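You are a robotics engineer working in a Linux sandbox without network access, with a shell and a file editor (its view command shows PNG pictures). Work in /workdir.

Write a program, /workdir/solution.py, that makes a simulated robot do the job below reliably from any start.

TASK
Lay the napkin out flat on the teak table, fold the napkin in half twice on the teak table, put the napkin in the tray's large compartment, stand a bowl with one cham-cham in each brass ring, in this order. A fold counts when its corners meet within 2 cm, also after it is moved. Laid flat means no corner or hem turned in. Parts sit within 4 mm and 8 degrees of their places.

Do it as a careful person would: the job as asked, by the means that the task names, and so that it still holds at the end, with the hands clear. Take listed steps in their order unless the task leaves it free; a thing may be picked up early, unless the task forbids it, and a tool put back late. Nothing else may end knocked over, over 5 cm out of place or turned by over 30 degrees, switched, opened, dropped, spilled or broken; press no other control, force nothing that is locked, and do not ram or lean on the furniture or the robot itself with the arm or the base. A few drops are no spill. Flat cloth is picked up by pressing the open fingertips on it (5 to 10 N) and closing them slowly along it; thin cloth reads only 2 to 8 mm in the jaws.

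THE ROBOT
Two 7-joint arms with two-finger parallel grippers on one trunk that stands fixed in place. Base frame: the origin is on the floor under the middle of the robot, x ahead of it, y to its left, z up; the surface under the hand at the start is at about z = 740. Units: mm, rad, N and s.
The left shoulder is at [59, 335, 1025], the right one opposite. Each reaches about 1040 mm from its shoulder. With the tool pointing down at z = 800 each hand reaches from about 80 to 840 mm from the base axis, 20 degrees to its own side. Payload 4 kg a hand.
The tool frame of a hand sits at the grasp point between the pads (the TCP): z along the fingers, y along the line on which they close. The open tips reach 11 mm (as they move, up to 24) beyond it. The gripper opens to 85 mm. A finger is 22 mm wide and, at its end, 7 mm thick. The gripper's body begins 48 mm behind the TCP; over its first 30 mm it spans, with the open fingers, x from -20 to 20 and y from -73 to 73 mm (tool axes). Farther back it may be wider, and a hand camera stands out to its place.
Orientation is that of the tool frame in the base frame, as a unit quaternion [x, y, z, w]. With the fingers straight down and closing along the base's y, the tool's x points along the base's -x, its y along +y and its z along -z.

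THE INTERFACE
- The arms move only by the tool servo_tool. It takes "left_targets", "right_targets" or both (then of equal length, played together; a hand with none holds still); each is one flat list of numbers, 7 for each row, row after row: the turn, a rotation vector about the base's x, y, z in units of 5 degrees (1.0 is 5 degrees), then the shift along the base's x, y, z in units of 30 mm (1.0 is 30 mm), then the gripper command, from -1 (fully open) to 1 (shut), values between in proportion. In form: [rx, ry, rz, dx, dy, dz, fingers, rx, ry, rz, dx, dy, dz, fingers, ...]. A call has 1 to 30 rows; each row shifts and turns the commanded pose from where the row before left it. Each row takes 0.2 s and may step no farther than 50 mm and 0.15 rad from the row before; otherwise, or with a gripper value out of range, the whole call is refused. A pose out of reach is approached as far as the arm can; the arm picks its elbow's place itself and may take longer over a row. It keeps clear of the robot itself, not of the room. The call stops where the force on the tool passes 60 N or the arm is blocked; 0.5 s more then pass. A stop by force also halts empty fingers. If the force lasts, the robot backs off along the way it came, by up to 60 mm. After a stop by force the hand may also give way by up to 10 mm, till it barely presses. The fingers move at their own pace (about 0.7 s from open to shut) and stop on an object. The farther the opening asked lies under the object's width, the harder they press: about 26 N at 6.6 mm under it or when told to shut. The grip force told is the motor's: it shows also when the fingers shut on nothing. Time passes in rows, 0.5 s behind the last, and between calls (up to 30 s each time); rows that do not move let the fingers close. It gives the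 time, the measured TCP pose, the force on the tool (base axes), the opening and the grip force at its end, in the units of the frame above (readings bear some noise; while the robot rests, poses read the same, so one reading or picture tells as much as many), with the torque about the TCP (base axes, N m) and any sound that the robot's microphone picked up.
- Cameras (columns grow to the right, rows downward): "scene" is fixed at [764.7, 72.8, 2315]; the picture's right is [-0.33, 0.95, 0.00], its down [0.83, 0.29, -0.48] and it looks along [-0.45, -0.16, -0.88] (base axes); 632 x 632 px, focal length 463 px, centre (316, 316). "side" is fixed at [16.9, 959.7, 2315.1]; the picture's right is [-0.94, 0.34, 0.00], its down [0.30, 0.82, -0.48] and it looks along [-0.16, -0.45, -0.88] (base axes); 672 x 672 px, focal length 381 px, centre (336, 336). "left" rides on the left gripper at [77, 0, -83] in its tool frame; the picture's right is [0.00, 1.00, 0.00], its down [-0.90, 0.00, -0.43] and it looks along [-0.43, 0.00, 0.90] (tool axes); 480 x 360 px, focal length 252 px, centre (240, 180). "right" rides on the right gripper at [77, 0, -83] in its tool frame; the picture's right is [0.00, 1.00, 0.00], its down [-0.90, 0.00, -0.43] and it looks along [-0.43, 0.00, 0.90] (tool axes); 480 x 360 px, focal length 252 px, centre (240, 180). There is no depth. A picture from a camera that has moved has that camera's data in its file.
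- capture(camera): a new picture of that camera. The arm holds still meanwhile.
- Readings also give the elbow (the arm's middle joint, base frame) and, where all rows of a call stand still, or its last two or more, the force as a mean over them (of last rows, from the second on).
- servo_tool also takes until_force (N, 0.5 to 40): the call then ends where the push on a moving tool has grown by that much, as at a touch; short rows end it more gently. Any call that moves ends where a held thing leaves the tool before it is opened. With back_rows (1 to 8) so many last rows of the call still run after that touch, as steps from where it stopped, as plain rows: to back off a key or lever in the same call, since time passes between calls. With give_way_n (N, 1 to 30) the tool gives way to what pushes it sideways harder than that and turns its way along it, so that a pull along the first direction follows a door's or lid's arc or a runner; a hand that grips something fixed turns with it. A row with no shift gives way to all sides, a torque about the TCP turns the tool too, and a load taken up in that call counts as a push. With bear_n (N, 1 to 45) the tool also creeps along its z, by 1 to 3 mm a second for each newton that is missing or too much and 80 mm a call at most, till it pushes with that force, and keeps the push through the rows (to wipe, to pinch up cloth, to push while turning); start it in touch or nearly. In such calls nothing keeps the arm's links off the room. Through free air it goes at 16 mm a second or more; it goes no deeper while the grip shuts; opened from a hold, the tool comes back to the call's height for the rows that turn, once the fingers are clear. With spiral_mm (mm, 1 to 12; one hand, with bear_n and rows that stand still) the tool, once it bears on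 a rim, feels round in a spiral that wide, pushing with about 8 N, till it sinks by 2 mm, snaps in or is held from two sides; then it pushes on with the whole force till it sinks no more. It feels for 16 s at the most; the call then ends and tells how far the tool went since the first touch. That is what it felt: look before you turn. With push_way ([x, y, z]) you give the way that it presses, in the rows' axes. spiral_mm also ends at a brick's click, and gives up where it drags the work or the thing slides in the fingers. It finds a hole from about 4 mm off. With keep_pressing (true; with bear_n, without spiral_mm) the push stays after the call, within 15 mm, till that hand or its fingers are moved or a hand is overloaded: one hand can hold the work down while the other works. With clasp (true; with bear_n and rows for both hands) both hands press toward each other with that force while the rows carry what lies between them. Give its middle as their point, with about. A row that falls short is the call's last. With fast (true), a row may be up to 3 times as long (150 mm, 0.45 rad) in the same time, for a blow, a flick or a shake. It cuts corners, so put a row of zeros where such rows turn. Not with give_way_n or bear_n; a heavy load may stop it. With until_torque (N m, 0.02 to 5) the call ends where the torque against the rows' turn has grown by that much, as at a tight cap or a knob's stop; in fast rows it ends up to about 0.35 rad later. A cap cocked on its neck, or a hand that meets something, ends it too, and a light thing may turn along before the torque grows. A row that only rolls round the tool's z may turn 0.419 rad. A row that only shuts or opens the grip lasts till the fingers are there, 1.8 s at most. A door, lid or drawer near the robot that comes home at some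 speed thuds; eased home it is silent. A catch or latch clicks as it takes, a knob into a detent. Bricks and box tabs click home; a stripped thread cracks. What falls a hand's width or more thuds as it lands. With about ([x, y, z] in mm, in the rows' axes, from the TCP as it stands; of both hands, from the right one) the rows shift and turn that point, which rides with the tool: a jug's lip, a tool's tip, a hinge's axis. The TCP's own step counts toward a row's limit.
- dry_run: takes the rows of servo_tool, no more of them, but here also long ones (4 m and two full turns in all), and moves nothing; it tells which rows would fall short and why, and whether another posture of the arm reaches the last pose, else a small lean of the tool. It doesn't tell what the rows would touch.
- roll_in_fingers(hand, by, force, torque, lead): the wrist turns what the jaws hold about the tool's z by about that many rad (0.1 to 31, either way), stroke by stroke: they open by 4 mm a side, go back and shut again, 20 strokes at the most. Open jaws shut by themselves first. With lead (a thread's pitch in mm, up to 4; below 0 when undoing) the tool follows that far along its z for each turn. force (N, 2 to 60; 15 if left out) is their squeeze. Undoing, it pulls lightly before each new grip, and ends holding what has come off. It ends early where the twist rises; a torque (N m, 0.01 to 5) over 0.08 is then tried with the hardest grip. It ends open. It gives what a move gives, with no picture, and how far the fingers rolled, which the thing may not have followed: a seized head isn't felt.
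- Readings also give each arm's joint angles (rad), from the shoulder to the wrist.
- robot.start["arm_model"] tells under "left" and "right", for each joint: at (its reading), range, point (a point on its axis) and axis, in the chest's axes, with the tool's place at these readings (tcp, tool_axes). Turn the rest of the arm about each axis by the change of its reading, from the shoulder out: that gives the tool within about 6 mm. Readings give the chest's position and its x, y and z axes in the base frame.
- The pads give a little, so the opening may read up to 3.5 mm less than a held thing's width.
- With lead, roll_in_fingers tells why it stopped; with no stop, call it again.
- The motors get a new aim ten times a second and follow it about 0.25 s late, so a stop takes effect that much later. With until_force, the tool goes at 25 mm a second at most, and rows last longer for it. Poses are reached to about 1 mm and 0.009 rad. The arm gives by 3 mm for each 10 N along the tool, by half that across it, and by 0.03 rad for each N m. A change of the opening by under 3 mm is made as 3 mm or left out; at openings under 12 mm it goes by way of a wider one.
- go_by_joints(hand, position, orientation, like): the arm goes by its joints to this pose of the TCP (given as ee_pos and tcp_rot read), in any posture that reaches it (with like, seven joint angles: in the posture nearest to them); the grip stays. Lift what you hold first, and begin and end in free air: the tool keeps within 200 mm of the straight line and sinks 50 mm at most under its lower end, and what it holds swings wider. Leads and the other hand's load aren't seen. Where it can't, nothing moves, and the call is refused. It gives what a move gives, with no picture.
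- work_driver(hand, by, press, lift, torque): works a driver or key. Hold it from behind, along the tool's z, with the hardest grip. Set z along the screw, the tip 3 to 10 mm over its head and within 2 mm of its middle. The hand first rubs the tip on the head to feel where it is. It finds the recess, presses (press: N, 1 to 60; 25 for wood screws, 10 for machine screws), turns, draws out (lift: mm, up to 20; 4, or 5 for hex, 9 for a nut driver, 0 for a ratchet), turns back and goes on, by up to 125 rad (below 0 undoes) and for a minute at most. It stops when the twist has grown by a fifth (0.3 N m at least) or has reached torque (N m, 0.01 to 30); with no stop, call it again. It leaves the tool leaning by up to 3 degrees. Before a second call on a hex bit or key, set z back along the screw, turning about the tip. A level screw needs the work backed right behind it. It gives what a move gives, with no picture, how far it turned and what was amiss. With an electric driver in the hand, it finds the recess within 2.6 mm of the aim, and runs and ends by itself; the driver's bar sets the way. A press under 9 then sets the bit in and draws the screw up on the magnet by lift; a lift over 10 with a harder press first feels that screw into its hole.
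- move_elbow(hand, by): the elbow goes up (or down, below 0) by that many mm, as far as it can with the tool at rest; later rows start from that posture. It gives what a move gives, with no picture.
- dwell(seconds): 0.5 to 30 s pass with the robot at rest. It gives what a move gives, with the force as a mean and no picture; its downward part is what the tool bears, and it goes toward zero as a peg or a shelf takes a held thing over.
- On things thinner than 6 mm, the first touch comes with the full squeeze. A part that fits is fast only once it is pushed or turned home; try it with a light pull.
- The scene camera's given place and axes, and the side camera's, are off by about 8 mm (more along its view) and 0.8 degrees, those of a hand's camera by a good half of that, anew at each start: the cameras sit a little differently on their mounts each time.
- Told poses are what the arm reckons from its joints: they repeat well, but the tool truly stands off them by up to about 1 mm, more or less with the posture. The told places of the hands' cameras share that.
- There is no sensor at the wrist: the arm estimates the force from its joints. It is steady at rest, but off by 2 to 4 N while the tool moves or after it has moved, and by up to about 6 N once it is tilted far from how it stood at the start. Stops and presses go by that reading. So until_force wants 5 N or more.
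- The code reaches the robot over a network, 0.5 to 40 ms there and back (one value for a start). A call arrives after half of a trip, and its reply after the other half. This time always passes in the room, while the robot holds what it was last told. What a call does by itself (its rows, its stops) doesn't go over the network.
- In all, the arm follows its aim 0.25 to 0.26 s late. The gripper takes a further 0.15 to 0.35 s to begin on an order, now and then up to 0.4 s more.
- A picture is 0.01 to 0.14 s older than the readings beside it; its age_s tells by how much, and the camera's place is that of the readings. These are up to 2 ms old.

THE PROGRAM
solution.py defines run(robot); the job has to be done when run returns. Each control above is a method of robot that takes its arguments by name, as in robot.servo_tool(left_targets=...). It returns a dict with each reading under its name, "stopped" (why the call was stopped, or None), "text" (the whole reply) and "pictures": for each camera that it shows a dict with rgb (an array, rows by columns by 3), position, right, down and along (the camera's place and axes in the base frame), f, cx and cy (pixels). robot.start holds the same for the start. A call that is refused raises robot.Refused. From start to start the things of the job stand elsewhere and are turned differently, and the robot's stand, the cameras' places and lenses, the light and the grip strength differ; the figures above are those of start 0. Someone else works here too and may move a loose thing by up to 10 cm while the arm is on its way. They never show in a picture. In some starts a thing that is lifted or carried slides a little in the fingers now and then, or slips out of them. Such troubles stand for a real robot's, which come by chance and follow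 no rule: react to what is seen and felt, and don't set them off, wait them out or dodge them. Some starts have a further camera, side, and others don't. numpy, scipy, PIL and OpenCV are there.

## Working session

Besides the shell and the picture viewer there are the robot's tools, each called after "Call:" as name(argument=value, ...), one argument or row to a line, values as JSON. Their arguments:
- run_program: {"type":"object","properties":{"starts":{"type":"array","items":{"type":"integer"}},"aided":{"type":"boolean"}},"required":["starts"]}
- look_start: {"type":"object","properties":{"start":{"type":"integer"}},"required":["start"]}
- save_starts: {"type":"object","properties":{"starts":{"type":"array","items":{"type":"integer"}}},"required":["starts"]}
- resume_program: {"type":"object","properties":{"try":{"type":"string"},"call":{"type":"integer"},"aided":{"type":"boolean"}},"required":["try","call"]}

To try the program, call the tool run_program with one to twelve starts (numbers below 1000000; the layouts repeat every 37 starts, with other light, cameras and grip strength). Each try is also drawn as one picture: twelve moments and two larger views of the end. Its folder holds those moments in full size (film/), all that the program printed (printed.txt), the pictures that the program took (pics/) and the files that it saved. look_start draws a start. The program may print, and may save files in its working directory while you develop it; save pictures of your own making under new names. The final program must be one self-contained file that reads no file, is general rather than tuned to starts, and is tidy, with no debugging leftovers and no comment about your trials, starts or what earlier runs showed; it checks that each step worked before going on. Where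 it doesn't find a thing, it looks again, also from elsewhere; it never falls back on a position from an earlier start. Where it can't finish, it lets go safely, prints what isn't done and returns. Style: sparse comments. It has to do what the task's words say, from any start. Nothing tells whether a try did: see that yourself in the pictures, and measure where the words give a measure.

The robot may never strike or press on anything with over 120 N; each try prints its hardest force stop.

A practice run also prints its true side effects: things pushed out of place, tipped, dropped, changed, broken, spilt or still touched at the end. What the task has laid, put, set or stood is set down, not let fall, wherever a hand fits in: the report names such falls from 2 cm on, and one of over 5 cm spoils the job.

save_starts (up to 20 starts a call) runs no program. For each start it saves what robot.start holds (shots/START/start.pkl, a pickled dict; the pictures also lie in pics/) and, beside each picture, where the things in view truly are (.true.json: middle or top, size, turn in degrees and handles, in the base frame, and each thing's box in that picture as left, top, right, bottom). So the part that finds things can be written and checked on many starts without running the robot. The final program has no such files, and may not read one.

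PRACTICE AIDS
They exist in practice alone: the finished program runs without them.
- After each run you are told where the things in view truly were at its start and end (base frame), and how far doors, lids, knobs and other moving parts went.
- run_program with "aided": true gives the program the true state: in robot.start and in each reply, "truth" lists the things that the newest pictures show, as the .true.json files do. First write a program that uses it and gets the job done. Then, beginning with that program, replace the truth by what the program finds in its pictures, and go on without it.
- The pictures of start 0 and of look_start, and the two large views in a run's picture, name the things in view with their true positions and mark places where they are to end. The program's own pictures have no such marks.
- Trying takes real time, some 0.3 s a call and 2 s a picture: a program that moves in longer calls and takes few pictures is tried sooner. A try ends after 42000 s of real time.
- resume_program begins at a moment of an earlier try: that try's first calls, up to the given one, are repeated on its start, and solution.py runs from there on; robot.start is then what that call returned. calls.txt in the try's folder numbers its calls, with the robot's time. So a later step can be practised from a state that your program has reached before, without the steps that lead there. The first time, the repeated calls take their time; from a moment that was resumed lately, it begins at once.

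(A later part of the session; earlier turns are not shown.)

View /workdir/dev/t.png

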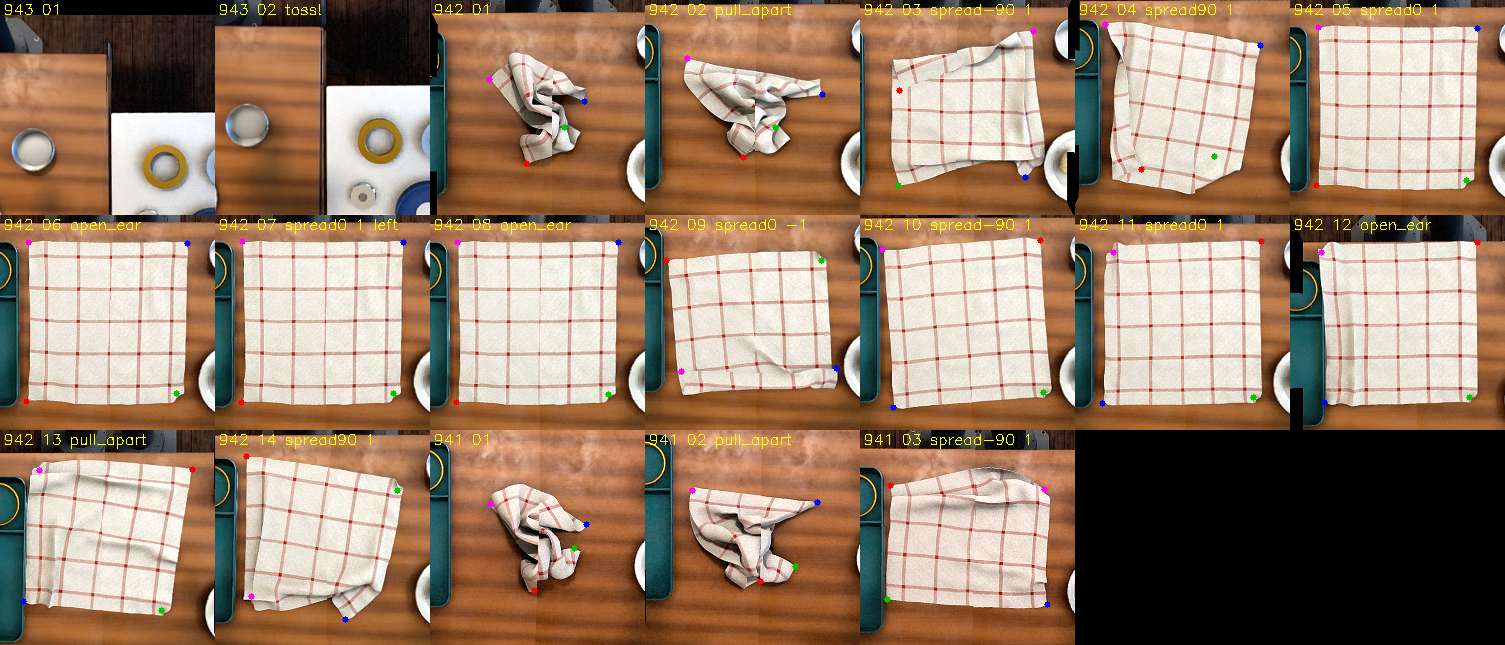

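```bash
cd /workdir; wc -l dev/p?.py; cat dev/p4.py
```

```text
  443 dev/p1.py
  186 dev/p2.py
  365 dev/p3.py
  581 dev/p4.py
 1575 total


# ---------------------------------------------------------------- the napkin

def raised(poses, by, width=None, **pace):
    return dict({hand: changed(p, z=p[2] + by, width=width) for hand, p in poses.items()}, **pace)


def lowest(p):
    """The pose, raised so that the lowest edge of the fingertips is at its height."""
    tilt = abs(tool_frame(p)[1].as_matrix()[2, :2])
    return changed(p, z=p[2] + tilt @ (FINGER / 2, p[6] / 2 + 7))


def upright(hand, p):
    """The pose, leaning further only so that neither fingertip rises above the other."""
    return lowest(leaned(hand, p, way(p[3]), 2 * max(0, int(20 - norm(p[4:6]) / 2))))


def first_possible(plan, options):
    for option in options[:-1]:
        with contextlib.suppress(Trouble):
            return plan(*option)
    return plan(*options[-1])


class Hold:
    """The hands that hold the napkin, moved as one."""

    def __init__(self, grips):
        self.centre = np.mean([p[:2] for p in grips.values()], 0)
        self.grips = {hand: changed(p, -self.centre) for hand, p in grips.items()}

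    def but(self, wider=0.0, turn=0.0, splay=0.0, lean=(0, 0)):
        """The same hold, with the hands farther apart, turned, leaning toward their own sides, or leaning alike."""
        spin = np.array([way(turn), way(turn + 90)])
        return Hold({hand: pose((p[:2] + wider * unit(p[:2])) @ spin, 0, p[3] + turn, 0, p[4:6] @ spin - (0, SIDE[hand] * splay) + lean)
                     for hand, p in self.grips.items()})

    def at(self, xy, height, width=0, step=30):
        leg = {'step': step}
        for hand, p in self.grips.items():
            p = changed(p, xy, CLOTH + height, width)
            p[3] = nearest(yaws(hand, p, p[3], 5), p[3])
            leg[hand] = lowest(leaned(hand, p))
            if height < 10:
                with contextlib.suppress(Trouble):
                    leg[hand] = upright(hand, p)
        return leg

    def laying(self, end, ahead, hanging, brush, low):
        """Legs that brush the hanging edge along the table, so that it trails, and lay the rest after it."""
        curve = ((0.85, hanging - 20), (0.62, 0.72 * hanging), (0.42, 0.54 * hanging), (0.26, 0.33 * hanging), (0.15, 0.15 * hanging))
        return [self.at(end - (0.85 * hanging + 15 + brush) * ahead, hanging + 14),
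                *(self.at(end - (left * hanging + 15) * ahead, height, step=22) for left, height in curve),
                self.at(end - 15 * ahead, low, step=14), self.at(end, low, step=9)]

    def tipping(self, end, ahead):
        """Legs that let a crease go and tip it over."""
        return [dict(self.at(end + 12 * ahead, 13, 24), rows=2), {}, {}, self.at(end + 43 * ahead, 14, 24, step=12),
                self.at(end + 43 * ahead, 60, 24)]

    def creasing(self, end, ahead):
        """Legs that press a tipped crease down."""
        return [self.at(end + 6 * ahead, 40), {}, {}, self.at(end + 6 * ahead, 20, step=10), self.at(end + 16 * ahead, 1, step=6),
                {'rows': 4}, self.at(end + 16 * ahead, 50, step=20)]

    def ploughing(self, pin, ahead, clearances, opening=OPEN):
        """Poses in which one fingertip stays on a spot while the other moves ahead, a little above the cloth."""
        widths = np.linspace(14, opening, int(opening / 4.7) - 2)
        leans = np.degrees(np.arcsin(np.interp(widths, (14, 45, OPEN), clearances) / (widths + 7)))
        legs = [self.but(lean=lean * ahead).at(pin + width / 2 * ahead, 2, width) for width, lean in zip(widths, leans)]
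        return [{hand: leg[hand] for hand in self.grips} for leg in legs]

    def releasing(self, end, ahead, drag):
        """Legs that set the pinches down, draw the corners out of them, and slide on until the cloth behind is smooth."""
        wide = self.but(wider=26)
        return [self.at(end, -1.5, step=7), {}, *(self.but(wider=width / 2).at(end, -1.5, width) for width in range(7, 43, 7)), {}, {},
                wide.at(end, -1.5, 42, step=4), wide.at(end + drag * ahead, -1.5, 42, step=8), {}, wide.at(end + drag * ahead, 60, 42)]


def by_corners(half, hands=HANDS):
    return Hold({hand: pose((0, half * SIDE[hand]), 0, 180 * SIDE[hand], 0) for hand in hands})


class Folder:
    """Spreads, folds and stows the napkin."""

    def __init__(self, scene, server):
        self.scene, self.arms, self.server = scene, scene.arms, server
        self.pushed, self.pulls, self.straight, self.misses, self.eared = 0.0, 0, 0, 0, 0
        self.folded, self.stroked, self.axes = False, False, np.eye(2)

    @property
    def front(self):
        """Where the near hem of the flat napkin is to lie."""
        return max(self.scene.table[0, 0] + 35, min(300, self.scene.table[1, 0] - 470))

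    def room(self, centre, radius):
        """How wide a lane a dish leaves for the napkin beside the tray."""
        beside = self.front - 40 - radius < centre[0] < self.front + NAPKIN + 60 + radius
        return centre[1] - radius - self.scene.tray[1, 1] if beside else np.inf

    @property
    def lane(self):
        return self.scene.tray[1, 1] + min(LANE + 25, *(self.room(*dish) for dish in self.scene.dishes())) / 2

    @property
    def middle(self):
        return np.array([self.front + NAPKIN / 2, self.lane])

    @property
    def compartment(self):
        low, high = self.scene.tray
        return np.array([high[0] - (high[1] - low[1]) / 2, (low[1] + high[1]) / 2])

    @property
    def rim(self):
        """The middle of the large compartment's rim on the lane's side."""
        return np.array([self.compartment[0], self.scene.tray[1, 1]])

    def clear_lane(self):
        """Tells whether anything had to be moved."""
        scene, moved = self.scene, False
        for index, bowl in enumerate(scene.bowls):
            if self.room(bowl, BOWL_RADIUS) < LANE - 12:
                hand = nearer_hand(bowl + (0, 200))
                spot = scene.free_spot(bowl, [hand], bowl, scene.tray[1, 1] + LANE + 15 + BOWL_RADIUS)
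                self.server.move_bowl(hand, index, spot)
                moved = True
        by = min(LANE - self.room(scene.plate, PLATE_RADIUS), 40 - self.pushed)
        if by > 12:
            self.server.push_plate(by)
            self.pushed, moved = self.pushed + by, True
        return moved

    def grip(self, hand, spot, yaw, width, lean=(0, 0)):
        """A pose with both fingertips on the cloth, clear of the dishes and the tray's walls."""
        tips = [spot + side * (width / 2 + 4) * way(yaw + 90) for side in (1, -1)]
        if not all(self.scene.free(tip, 11) for tip in tips) or not any(abs(turn - yaw) < 1 for turn in yaws(hand, spot, yaw, 360)):
            raise Trouble('the fingers have no room')
        p = pose(spot, CLOTH + self.scene.floor(spot) - TABLE, yaw, width, lean)
        return upright(hand, p) if width else lowest(leaned(hand, p, most=30))

    def hover(self, grips, splay=0):
        self.arms.travel({hand: leaned(hand, changed(grip, z=CLEAR) - (0, 0, 0, 0, 0, SIDE[hand] * splay, 0)) for hand, grip in grips.items()})

    def below(self, hand, grip):
        return Plan([self.arms.look(hand, past_fingers=True)], CLOTH, grip, 120, 0.5)

    def centred(self, hand, grip):
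        """The grip, shifted so that the stripe below the hand runs midway between the fingers."""
        return changed(grip, self.below(hand, grip).stripe(grip[:2], way(grip[3] + 90)) - grip[:2])

    def inset(self, hand, grip, *insets):
        """The grip, shifted so that it lies by these vectors inside the edges that its own camera sees."""
        plan = self.below(hand, grip)
        return changed(grip, sum(plan.edge(grip[:2] - inset, unit(inset)) + inset - grip[:2] for inset in insets))

    def press(self, grips, force):
        """Sets the fingertips on the cloth; gives the poses at which they bear with this force."""
        arms = self.arms
        pressed = {hand: changed(grip, z=grip[2] - 0.33 * force) for hand, grip in grips.items()}
        arms.move(raised(pressed, 28), rest=2)
        unloaded = {hand: arms.force(hand)[2] for hand in grips}
        arms.move(raised(pressed, 6, step=12), pressed, rest=2)
        for hand in grips:
            missing = force - (arms.force(hand)[2] - unloaded[hand])
            pressed[hand] = changed(pressed[hand], z=pressed[hand][2] - np.clip(0.3 * missing, -4, 2) * (abs(missing) > 2))
        return pressed

    def pinch(self, grips, still=None, least=1.0, slant=0, lift=25):
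        """Presses the open fingertips on the cloth and closes them along it. Still tells on which side a tip stays put."""
        arms, pressed = self.arms, self.press(grips, PRESS)
        opening = max(grip[6] for grip in grips.values())
        legs = [{hand: changed(p, done * opening / 2 * still[hand] if still else 0, width=(1 - done) * opening)
                 for hand, p in pressed.items()} for done in np.linspace(0, 1, int(opening / 6.5) + 1)]
        arms.move(*legs, rest=2)
        for eased in (0, 1, 2):
            if max(arms.width(hand) for hand in grips) > 3.2:
                arms.move(raised(legs[-1], eased), rest=2)
        lifts = [{hand: changed(p, by * slant, p[2] + by) for hand, p in legs[-1].items()} for by in (8, lift)]
        with contextlib.suppress(Trouble):
            arms.move(dict(lifts[0], step=9), rest=1)
        self.check_hold(grips, least)
        arms.move(dict(lifts[1], step=10))

    def check_hold(self, hands, least=1.0):
        if min(map(self.arms.width, hands)) < least:
            raise Trouble('the fingers do not hold the cloth')

    def hems(self, cloth):
        """Pairs of tips for the two hands, those most like the ends of the near hem first. With each goes 1, or -1 for a far hem."""
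        pairs = []
        for (first, second), near in itertools.product(itertools.permutations(cloth.corners, 2), (1, -1)):
            chord, arc = first.place - second.place, near * (second.index - first.index) % len(cloth.outline)
            if 110 < norm(chord) < NAPKIN + 25 and chord[1] > 0.2 * norm(chord) and arc < 0.55 * len(cloth.outline):
                cost = abs(arc - NAPKIN) / 150 + 0.8 * (1 - unit(chord)[1]) + 0.001 * (first.place + second.place)[0] - 0.25 * near
                pairs.append((cost - first.likeness - second.likeness, {'left': first, 'right': second}, near))
        return [pair[1:] for pair in sorted(pairs, key=lambda pair: pair[0])]

    def corner_grip(self, hand, tip, yaw, near=1):
        """A pinch that closes along the hem from this tip toward the other hand."""
        side = heading(tip.inward) + 45 * SIDE[hand] * near
        spot = tip.place + 14 * way(side) + FIRST_STRIPE * way(side - 90 * SIDE[hand] * near)
        return self.grip(hand, spot + np.clip(0.4 * (70 - tip.angle), 0, 14) * tip.inward, yaw, PINCH)

    def corner_grips(self, tips, near=1):
        """Pinches for two tips, or None where the hands cannot make them."""
        square = heading(tips['left'].place - tips['right'].place) - 90
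        askew = {hand: wrapped(heading(near * tip.inward) + 45 * SIDE[hand] * near - square) for hand, tip in tips.items()}
        for most in (40, 25):
            with contextlib.suppress(Trouble):
                grips = {hand: self.corner_grip(hand, tip, square + np.clip(askew[hand], -most, most) + 180 * SIDE[hand], near)
                         for hand, tip in tips.items()}
                if (max(map(abs, askew.values())) < most + 20 and gap_between(*grips.values()) > 30
< truncated lines 253-363 >
... 40, self.lane + 105 * SIDE[hand]])
        self.scene.napkin = self.middle + (50, 0)
        self.arms.move({OTHER[hand]: aside(OTHER[hand]), hand: leaned(hand, changed(self.arms.pose[hand], z=CLOTH + 250))})
        self.arms.move(*first_possible(hold.laying, [(end, ahead, hanging, 60, 4) for hanging in (330, 250, 170)]), *hold.releasing(end, ahead, 10))

    def let_go(self):
        """Lays down cloth that is still held up."""
        arms = self.arms
        hands = [hand for hand, p in arms.pose.items() if p[6] < 1 and arms.width(hand) > 0.6 and p[2] > CLOTH + 40]
        if len(hands) == 1:
            self.draw_out(*hands)
        elif hands:
            self.scene.napkin = self.middle
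            hold = Hold(arms.pose).but(splay=5)
            arms.move(hold.at(self.middle + (40, 0), arms.pose['left'][2] - CLOTH), hold.at(self.middle - (60, 0), 14))

    def open_up(self, cloth):
        """Takes one step toward a flat napkin. A hem hangs straight below a true corner, and the next hang is by that hem."""
        stacked = self.folded and cloth.area < 0.33 * NAPKIN ** 2 and cloth.length() < 270
        ears, hems = cloth.ears(), self.hems(cloth)
        self.stroked = bool(ears) and not self.stroked
        if self.stroked:
            for fold, out in ears:
                self.open_ear(fold, unit(unit(out) + 0.8 * unit(fold - cloth.centre)), norm(out))
            return
        if ears:
            hems.sort(key=lambda hem: not all(tip.open for tip in hem[0].values()))
        for tips, near in hems[self.misses:6] if self.misses < 3 and not stacked else ():
            grips, pull = self.corner_grips(tips, near), near > 0 and self.pulling(tips)
            chord = norm(tips['left'].place - tips['right'].place)
            heaped = cloth.area < 0.5 * NAPKIN ** 2 and chord < 280 and not self.folded
            if pull and self.pulls < (heaped if grips else 2 - self.folded):
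                self.pulls += 1
                return self.pull_apart(*pull)
            if grips:
                clean = all(tip.clean for tip in tips.values()) or chord > 296 and min(tip.square for tip in tips.values()) > 0.65
                clean &= near > 0
                if ears and all(tip.open for tip in tips.values()):
                    self.pulls, self.eared = 0, self.eared + 1
                    if self.eared % 2 and near > 0:
                        return self.spread(grips, 0, near, nearer_hand(ears[0][0] - cloth.centre))
                    return self.spread(grips, 0, -near)
                self.pulls, self.straight = 0, self.straight + 1 if clean and self.straight < 2 else 0
                return self.spread(grips, 0 if self.straight else 90 * SIDE[max(HANDS, key=lambda hand: tips[hand].likeness)], near)
        self.pulls = 0
        self.toss(cloth)

    def attempt(self, step, cloth):
        """Takes a step, recovers if need be, and looks at what came of it."""
        try:
            step(cloth)
            self.misses = 0
        except Trouble as trouble:
            self.misses += 1
            recover(self, trouble)
        return self.scene.look_at_napkin()

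    def lay_flat(self):
        self.scene.survey()
        cloth = self.scene.look_at_napkin(None if self.clear_lane() else self.scene.shots[-2:])
        for _ in range(22):
            off = cloth.centre - self.middle
            if cloth.lies_flat() and off[0] < 50 and abs(off[1]) < 40 and abs(cloth.skew()) < 20 and self.misses < 3:
                return cloth
            cloth = self.attempt(self.open_up, cloth)
            if self.clear_lane():
                cloth = self.scene.look_at_napkin()
        raise Trouble('the napkin does not lie flat')

    def fold_first(self, cloth):
        """Lifts the napkin by its middle and lays the halves down together, so that the lower one stands out at the near end."""
        near_right, far_right, far_left, near_left = cloth.quadrangle()
        along, far = unit(far_right + far_left - near_right - near_left), nearer_hand(cloth.centre)
        spots = {OTHER[far]: (near_right + near_left) / 2 + 15 * along, far: (far_right + far_left) / 2 - 15 * along}
        grips = {hand: self.grip(hand, spot, heading(along) + 180 * SIDE[hand], PINCH) for hand, spot in spots.items()}
        self.hover(grips, splay=10)
        grips = {hand: self.centred(hand, grip) for hand, grip in grips.items()}
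        hold, ahead = Hold(grips), way(-90 if cloth.shear() > 0 else 90)
        middle = np.array([max(self.front, 320) + NAPKIN / 2, self.rim[1] + 164])
        if abs(middle[1]) + 86 > 0.9 * (middle[0] - 140):
            ahead = way(-90 * np.sign(middle[1]))
        end = middle + 86 * ahead
        splay = np.clip(abs(end[1]) / 20 - 4, 6, 11)
        apart = hold.but(splay=np.clip(max(abs(hold.centre[1]), abs(middle[1])) / 10, 12, 24))
        trailing = hold.but(turn=-heading(along), splay=splay, lean=-(splay + 7) * ahead)
        courses = [hold.laying(end - 4 * ahead, ahead, HALF_HANGING, 95, 3) for hold in (apart.but(turn=-heading(along)), trailing)]
        legs = [dict(first, **{hand: first[hand] + done * (last[hand] - first[hand]) for hand in HANDS})
                for first, last, done in zip(*courses, (0, 0, 0.4, 0.8, 1, 1, 1, 1))]
        self.pinch(grips, lift=12)
        self.folded, self.scene.napkin, self.axes = True, end - 60 * ahead, np.array([-ahead, way(0)])
        self.arms.move(apart.at(hold.centre, 35, step=12), apart.at(hold.centre, HALF_HANGING + 28, step=20),
                       raised({hand: legs[0][hand] for hand in HANDS}, 14, step=20), {'rows': 4}, *legs)
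        self.arms.move(trailing.at(end, 12, step=6), *trailing.tipping(end, ahead))
        self.arms.move(*trailing.creasing(end, ahead))

    def landing(self, hold, end, along, sides):
        """The hold, its place and its way for laying the held end on the far end, as the hands' cameras see that now."""
        shifts, aims = {}, hold.at(end, 8)
        for hand in HANDS:
            plan, hem = self.below(hand, aims[hand]), aims[hand][:2] + PLEAT * along
            beside = hem - 16 * along - sides[hand]
            shifts[hand] = plan.edge(hem, -along, 28) - hem + plan.edge(beside, unit(sides[hand]), 28) - beside
        apart = norm(hold.grips['left'][:2] - hold.grips['right'][:2])
        turn = np.clip(0.6 * np.degrees((shifts['right'] - shifts['left']) @ along / apart), -6, 6)
        turned, hand = hold.but(turn=turn), nearer_hand(self.axes[0])
        end = end + shifts[hand] + (hold.grips[hand] - turned.grips[hand])[:2] - 5 * self.axes[0]
        return turned, end, way(heading(along) + turn)

    def fold_second(self, cloth):
        """Takes the near end by both layers and turns it over onto the far end."""
        near_right, far_right, far_left, near_left = cloth.quadrangle()
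        along, half = unit(far_left + far_right - near_left - near_right), PLEAT / 2
        sides = {hand: -(25 * SIDE[hand] + 5 * self.axes[0, 1]) * left_of(along) for hand in HANDS}
        grips = {hand: self.grip(hand, corner + sides[hand] + (half + 2) * along, heading(along) + 270 * SIDE[hand], PLEAT, 5 * unit(sides[hand]))
                 for hand, corner in zip(HANDS, (near_left, near_right))}
        self.hover(grips)
        grips = {hand: self.inset(hand, grip, sides[hand], (half + 2) * along) for hand, grip in grips.items()}
        hold, reach = Hold(grips), NAPKIN - 2 * PLEAT
        end = hold.centre + (half + reach) * along
        arc = [hold.at(end - left * reach * along, height, step=14) for left, height in ((0.79, 40), (0.65, 60), (0.48, 68), (0.3, 58))]
        self.pinch(grips, dict.fromkeys(HANDS, along), slant=0.5 * along)
        self.scene.napkin = cloth.centre + NAPKIN / 4 * along
        self.arms.move(*arc, rest=2)
        hold, end, along = self.landing(hold, end, along, sides)
        self.arms.move(hold.at(end - 17 * along, 38, step=14), hold.at(end - 5 * along, 18, step=10), hold.at(end, 7, step=8))
        self.let_pleats_go(hold, end, along)
        self.open_hems(hold, end, along)

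    def open_hems(self, hold, end, along):
        for pin, clearances in ((-54, (1.5, 2, 4)), (-36, (1.5, 2.5, 8)), (-12, (2, 5, 8))):
            self.plough(hold.but(wider=8).ploughing(end + pin * along + 2 * self.axes[0], along, clearances))

    def let_pleats_go(self, hold, end, along):
        self.arms.move(dict(hold.at(end, 7, 30), rows=2), {}, {}, hold.at(end, 29, 30, 8), hold.at(end + 45 * along, 29, 30, 9),
                       hold.at(end + 45 * along, 55, 30, 20))

    def plough(self, poses):
        """Strokes turned-in hems open while a fingertip of the same hand pins the cloth behind them."""
        self.arms.move(raised(poses[0], 50))
        pressed = self.press(poses[0], 8)
        poses = [{hand: changed(p, z=p[2] + pressed[hand][2] - poses[0][hand][2]) for hand, p in step.items()} for step in poses]
        self.arms.move(*poses, rest=2)
        with contextlib.suppress(Trouble):
            self.arms.move(raised(poses[-1], 40, step=20))

    def smooth(self, cloth):
        """Wipes the top layer from the crease toward its free corner, with a touch that is barely felt at first."""
        corners, self.axes = cloth.square(self.axes)
        (crease, across), stroke = self.axes, 26 if inside(self.scene.tray, cloth.centre) else 42
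        spot = corners[1] - 38 * crease + 80 * across
        hand = min(HANDS, key=lambda hand: norm(spot - SHOULDER[hand][:2]))
        start = self.grip(hand, spot, nearest(yaws(hand, spot, heading(across), 180), 180 * SIDE[hand]), 0, -12 * across)
        end = changed(start, stroke * across, z=start[2] + 0.8)
        self.hover({hand: start})
        self.arms.move(raised({hand: start}, 30), rest=2)
        self.arms.move(raised({hand: start}, 3, step=10), {}, {hand: end, 'step': 5}, raised({hand: end}, 30, step=15))

    def align(self, cloth):
        """Turns and slides the folded napkin under two fingertips, until its second crease faces the compartment."""
        corners, axes = cloth.square(self.axes)
        spot, end = corners[:2].mean(0) + 34 * axes[1], self.rim + (0, 81)
        turn = wrapped(90 - heading(axes[1]))
        hand = min(HANDS, key=lambda hand: max(norm(place - SHOULDER[hand][:2]) for place in (spot, end)))
        yaw = nearest(yaws(hand, spot, heading(axes[1]), 180), {'left': 270, 'right': -90}[hand] - turn)
        start, stop = self.grip(hand, spot, yaw, 70), self.grip(hand, end, yaw + turn, 70)
        self.hover({hand: start})
        pressed = self.press({hand: start}, 5)[hand]
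        path = [self.grip(hand, spot + done * (end - spot), yaw + done * turn, 70) for done in np.linspace(0, 1, 9)]
        self.scene.napkin, self.axes = end + (0, 45), axes @ [way(turn), way(turn + 90)]
        self.arms.move(*({hand: changed(p, z=p[2] + pressed[2] - start[2]), 'step': 10} for p in path), rest=1)
        with contextlib.suppress(Trouble):
            self.arms.move(raised({hand: stop}, 30, step=15))

    def stow(self, cloth):
        """Takes hold of the second crease while the other hand pins the free edges, and draws the napkin over the rim."""
        corners, (crease, across) = cloth.square(self.axes)
        grip = self.grip('right', corners[:2].mean(0) - 8 * crease + 10 * across, heading(across) - 270, 42, 4 * min(self.misses, 2) * across)
        pin = self.grip('left', corners[2:].mean(0) + 22 * crease - 25 * across, heading(across) + 180, 70, -12 * across)
        self.hover({'right': grip, 'left': pin})
        grip = self.inset('right', grip, 10 * across)
        pinned = self.press({'left': pin}, 8)
        self.pinch({'right': grip}, {'right': across})
        with contextlib.suppress(Trouble):
            self.arms.move(raised(pinned, 30))
        self.arms.move(raised(pinned, 60), {'left': leaned('left', changed(pin, 120 * across, CLEAR))})
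        self.scene.napkin, self.axes = self.compartment, np.diag([np.sign(crease[0]), 1])
        hold, end = by_corners(0, ['right']), self.compartment - (8, 70) @ self.axes
        self.arms.move(hold.at((end[0], self.rim[1]), 42, step=12), hold.at(end + (0, 40), 36, step=16), hold.at(end, 14, step=10))
        self.arms.move(dict(hold.at(end, 14, 24), rows=2), {}, {}, hold.at(end - (0, 8), 22, 24, step=8),
                       hold.at(end - (0, 22), 28, 24, step=8), hold.at(end - (0, 22), 70, 24))

    def stowed(self, cloth):
        return cloth.quartered() and abs(cloth.outline - self.compartment).max() < 108

    def advance(self, step, cloth, before, after):
        """Repeats a step for as long as it leaves the napkin as it was."""
        for _ in range(3):
            cloth = self.attempt(step, cloth)
            if not after(cloth) and not before(cloth):
                cloth = self.scene.look_at_napkin(self.scene.look_pair(cloth.centre - (70, 0), 130, 400))
            if after(cloth):
                return cloth
            if not before(cloth):
                break
        raise Trouble('the napkin does not lie as it should')

    def tidy(self, cloth):
        """Smooths the top layer until it reaches the corners below."""
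        for done in range(3):
            if cloth.shortfall(self.axes)[1] < 7 + 2 * done or not cloth.quartered():
                break
            cloth = self.attempt(self.smooth, cloth)
        return cloth

    def finish(self, cloth):
        return self.tidy(self.attempt(self.align, cloth))

    def fold_and_stow(self):
        cloth = self.advance(self.fold_first, self.lay_flat(), Cloth.lies_flat, Cloth.halved)
        cloth = self.advance(self.fold_second, cloth, Cloth.halved, Cloth.quartered)
        cloth = self.finish(cloth)
        cloth = self.advance(self.stow, cloth, lambda cloth: cloth.quartered() and not inside(self.scene.tray, cloth.centre), self.stowed)
        self.tidy(cloth)


def recover(folder, trouble):
    """Sets down what the hands hold and opens them."""
    print('Trying again:', trouble)
    arms = folder.arms
    for step in (folder.server.put_back, folder.let_go):
        with contextlib.suppress(Trouble):
            step()
    for hand in HANDS:
        with contextlib.suppress(Trouble):
            p = arms.pose[hand]
            if p[6] < OPEN:
                arms.move({hand: changed(p, z=p[2] + 3, width=min(OPEN, max(p[6], arms.width(hand) + 12, 34))), 'rows': 2}, rest=2)


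def run(robot):
    scene = Scene(Arms(robot))
    server = Server(scene)
    folder = Folder(scene, server)
    for job, tries, name in ((folder.fold_and_stow, TRIES, 'the napkin is not folded twice and in the tray'),
                             (server.serve, 8, 'the bowls are not in the rings with a cham-cham each')):
        for _ in range(tries):
            try:
                job()
                break
            except Trouble as trouble:
                recover(folder, trouble)
        else:
            print('Not done:', name)
    with contextlib.suppress(Trouble):
        scene.arms.travel({})
```

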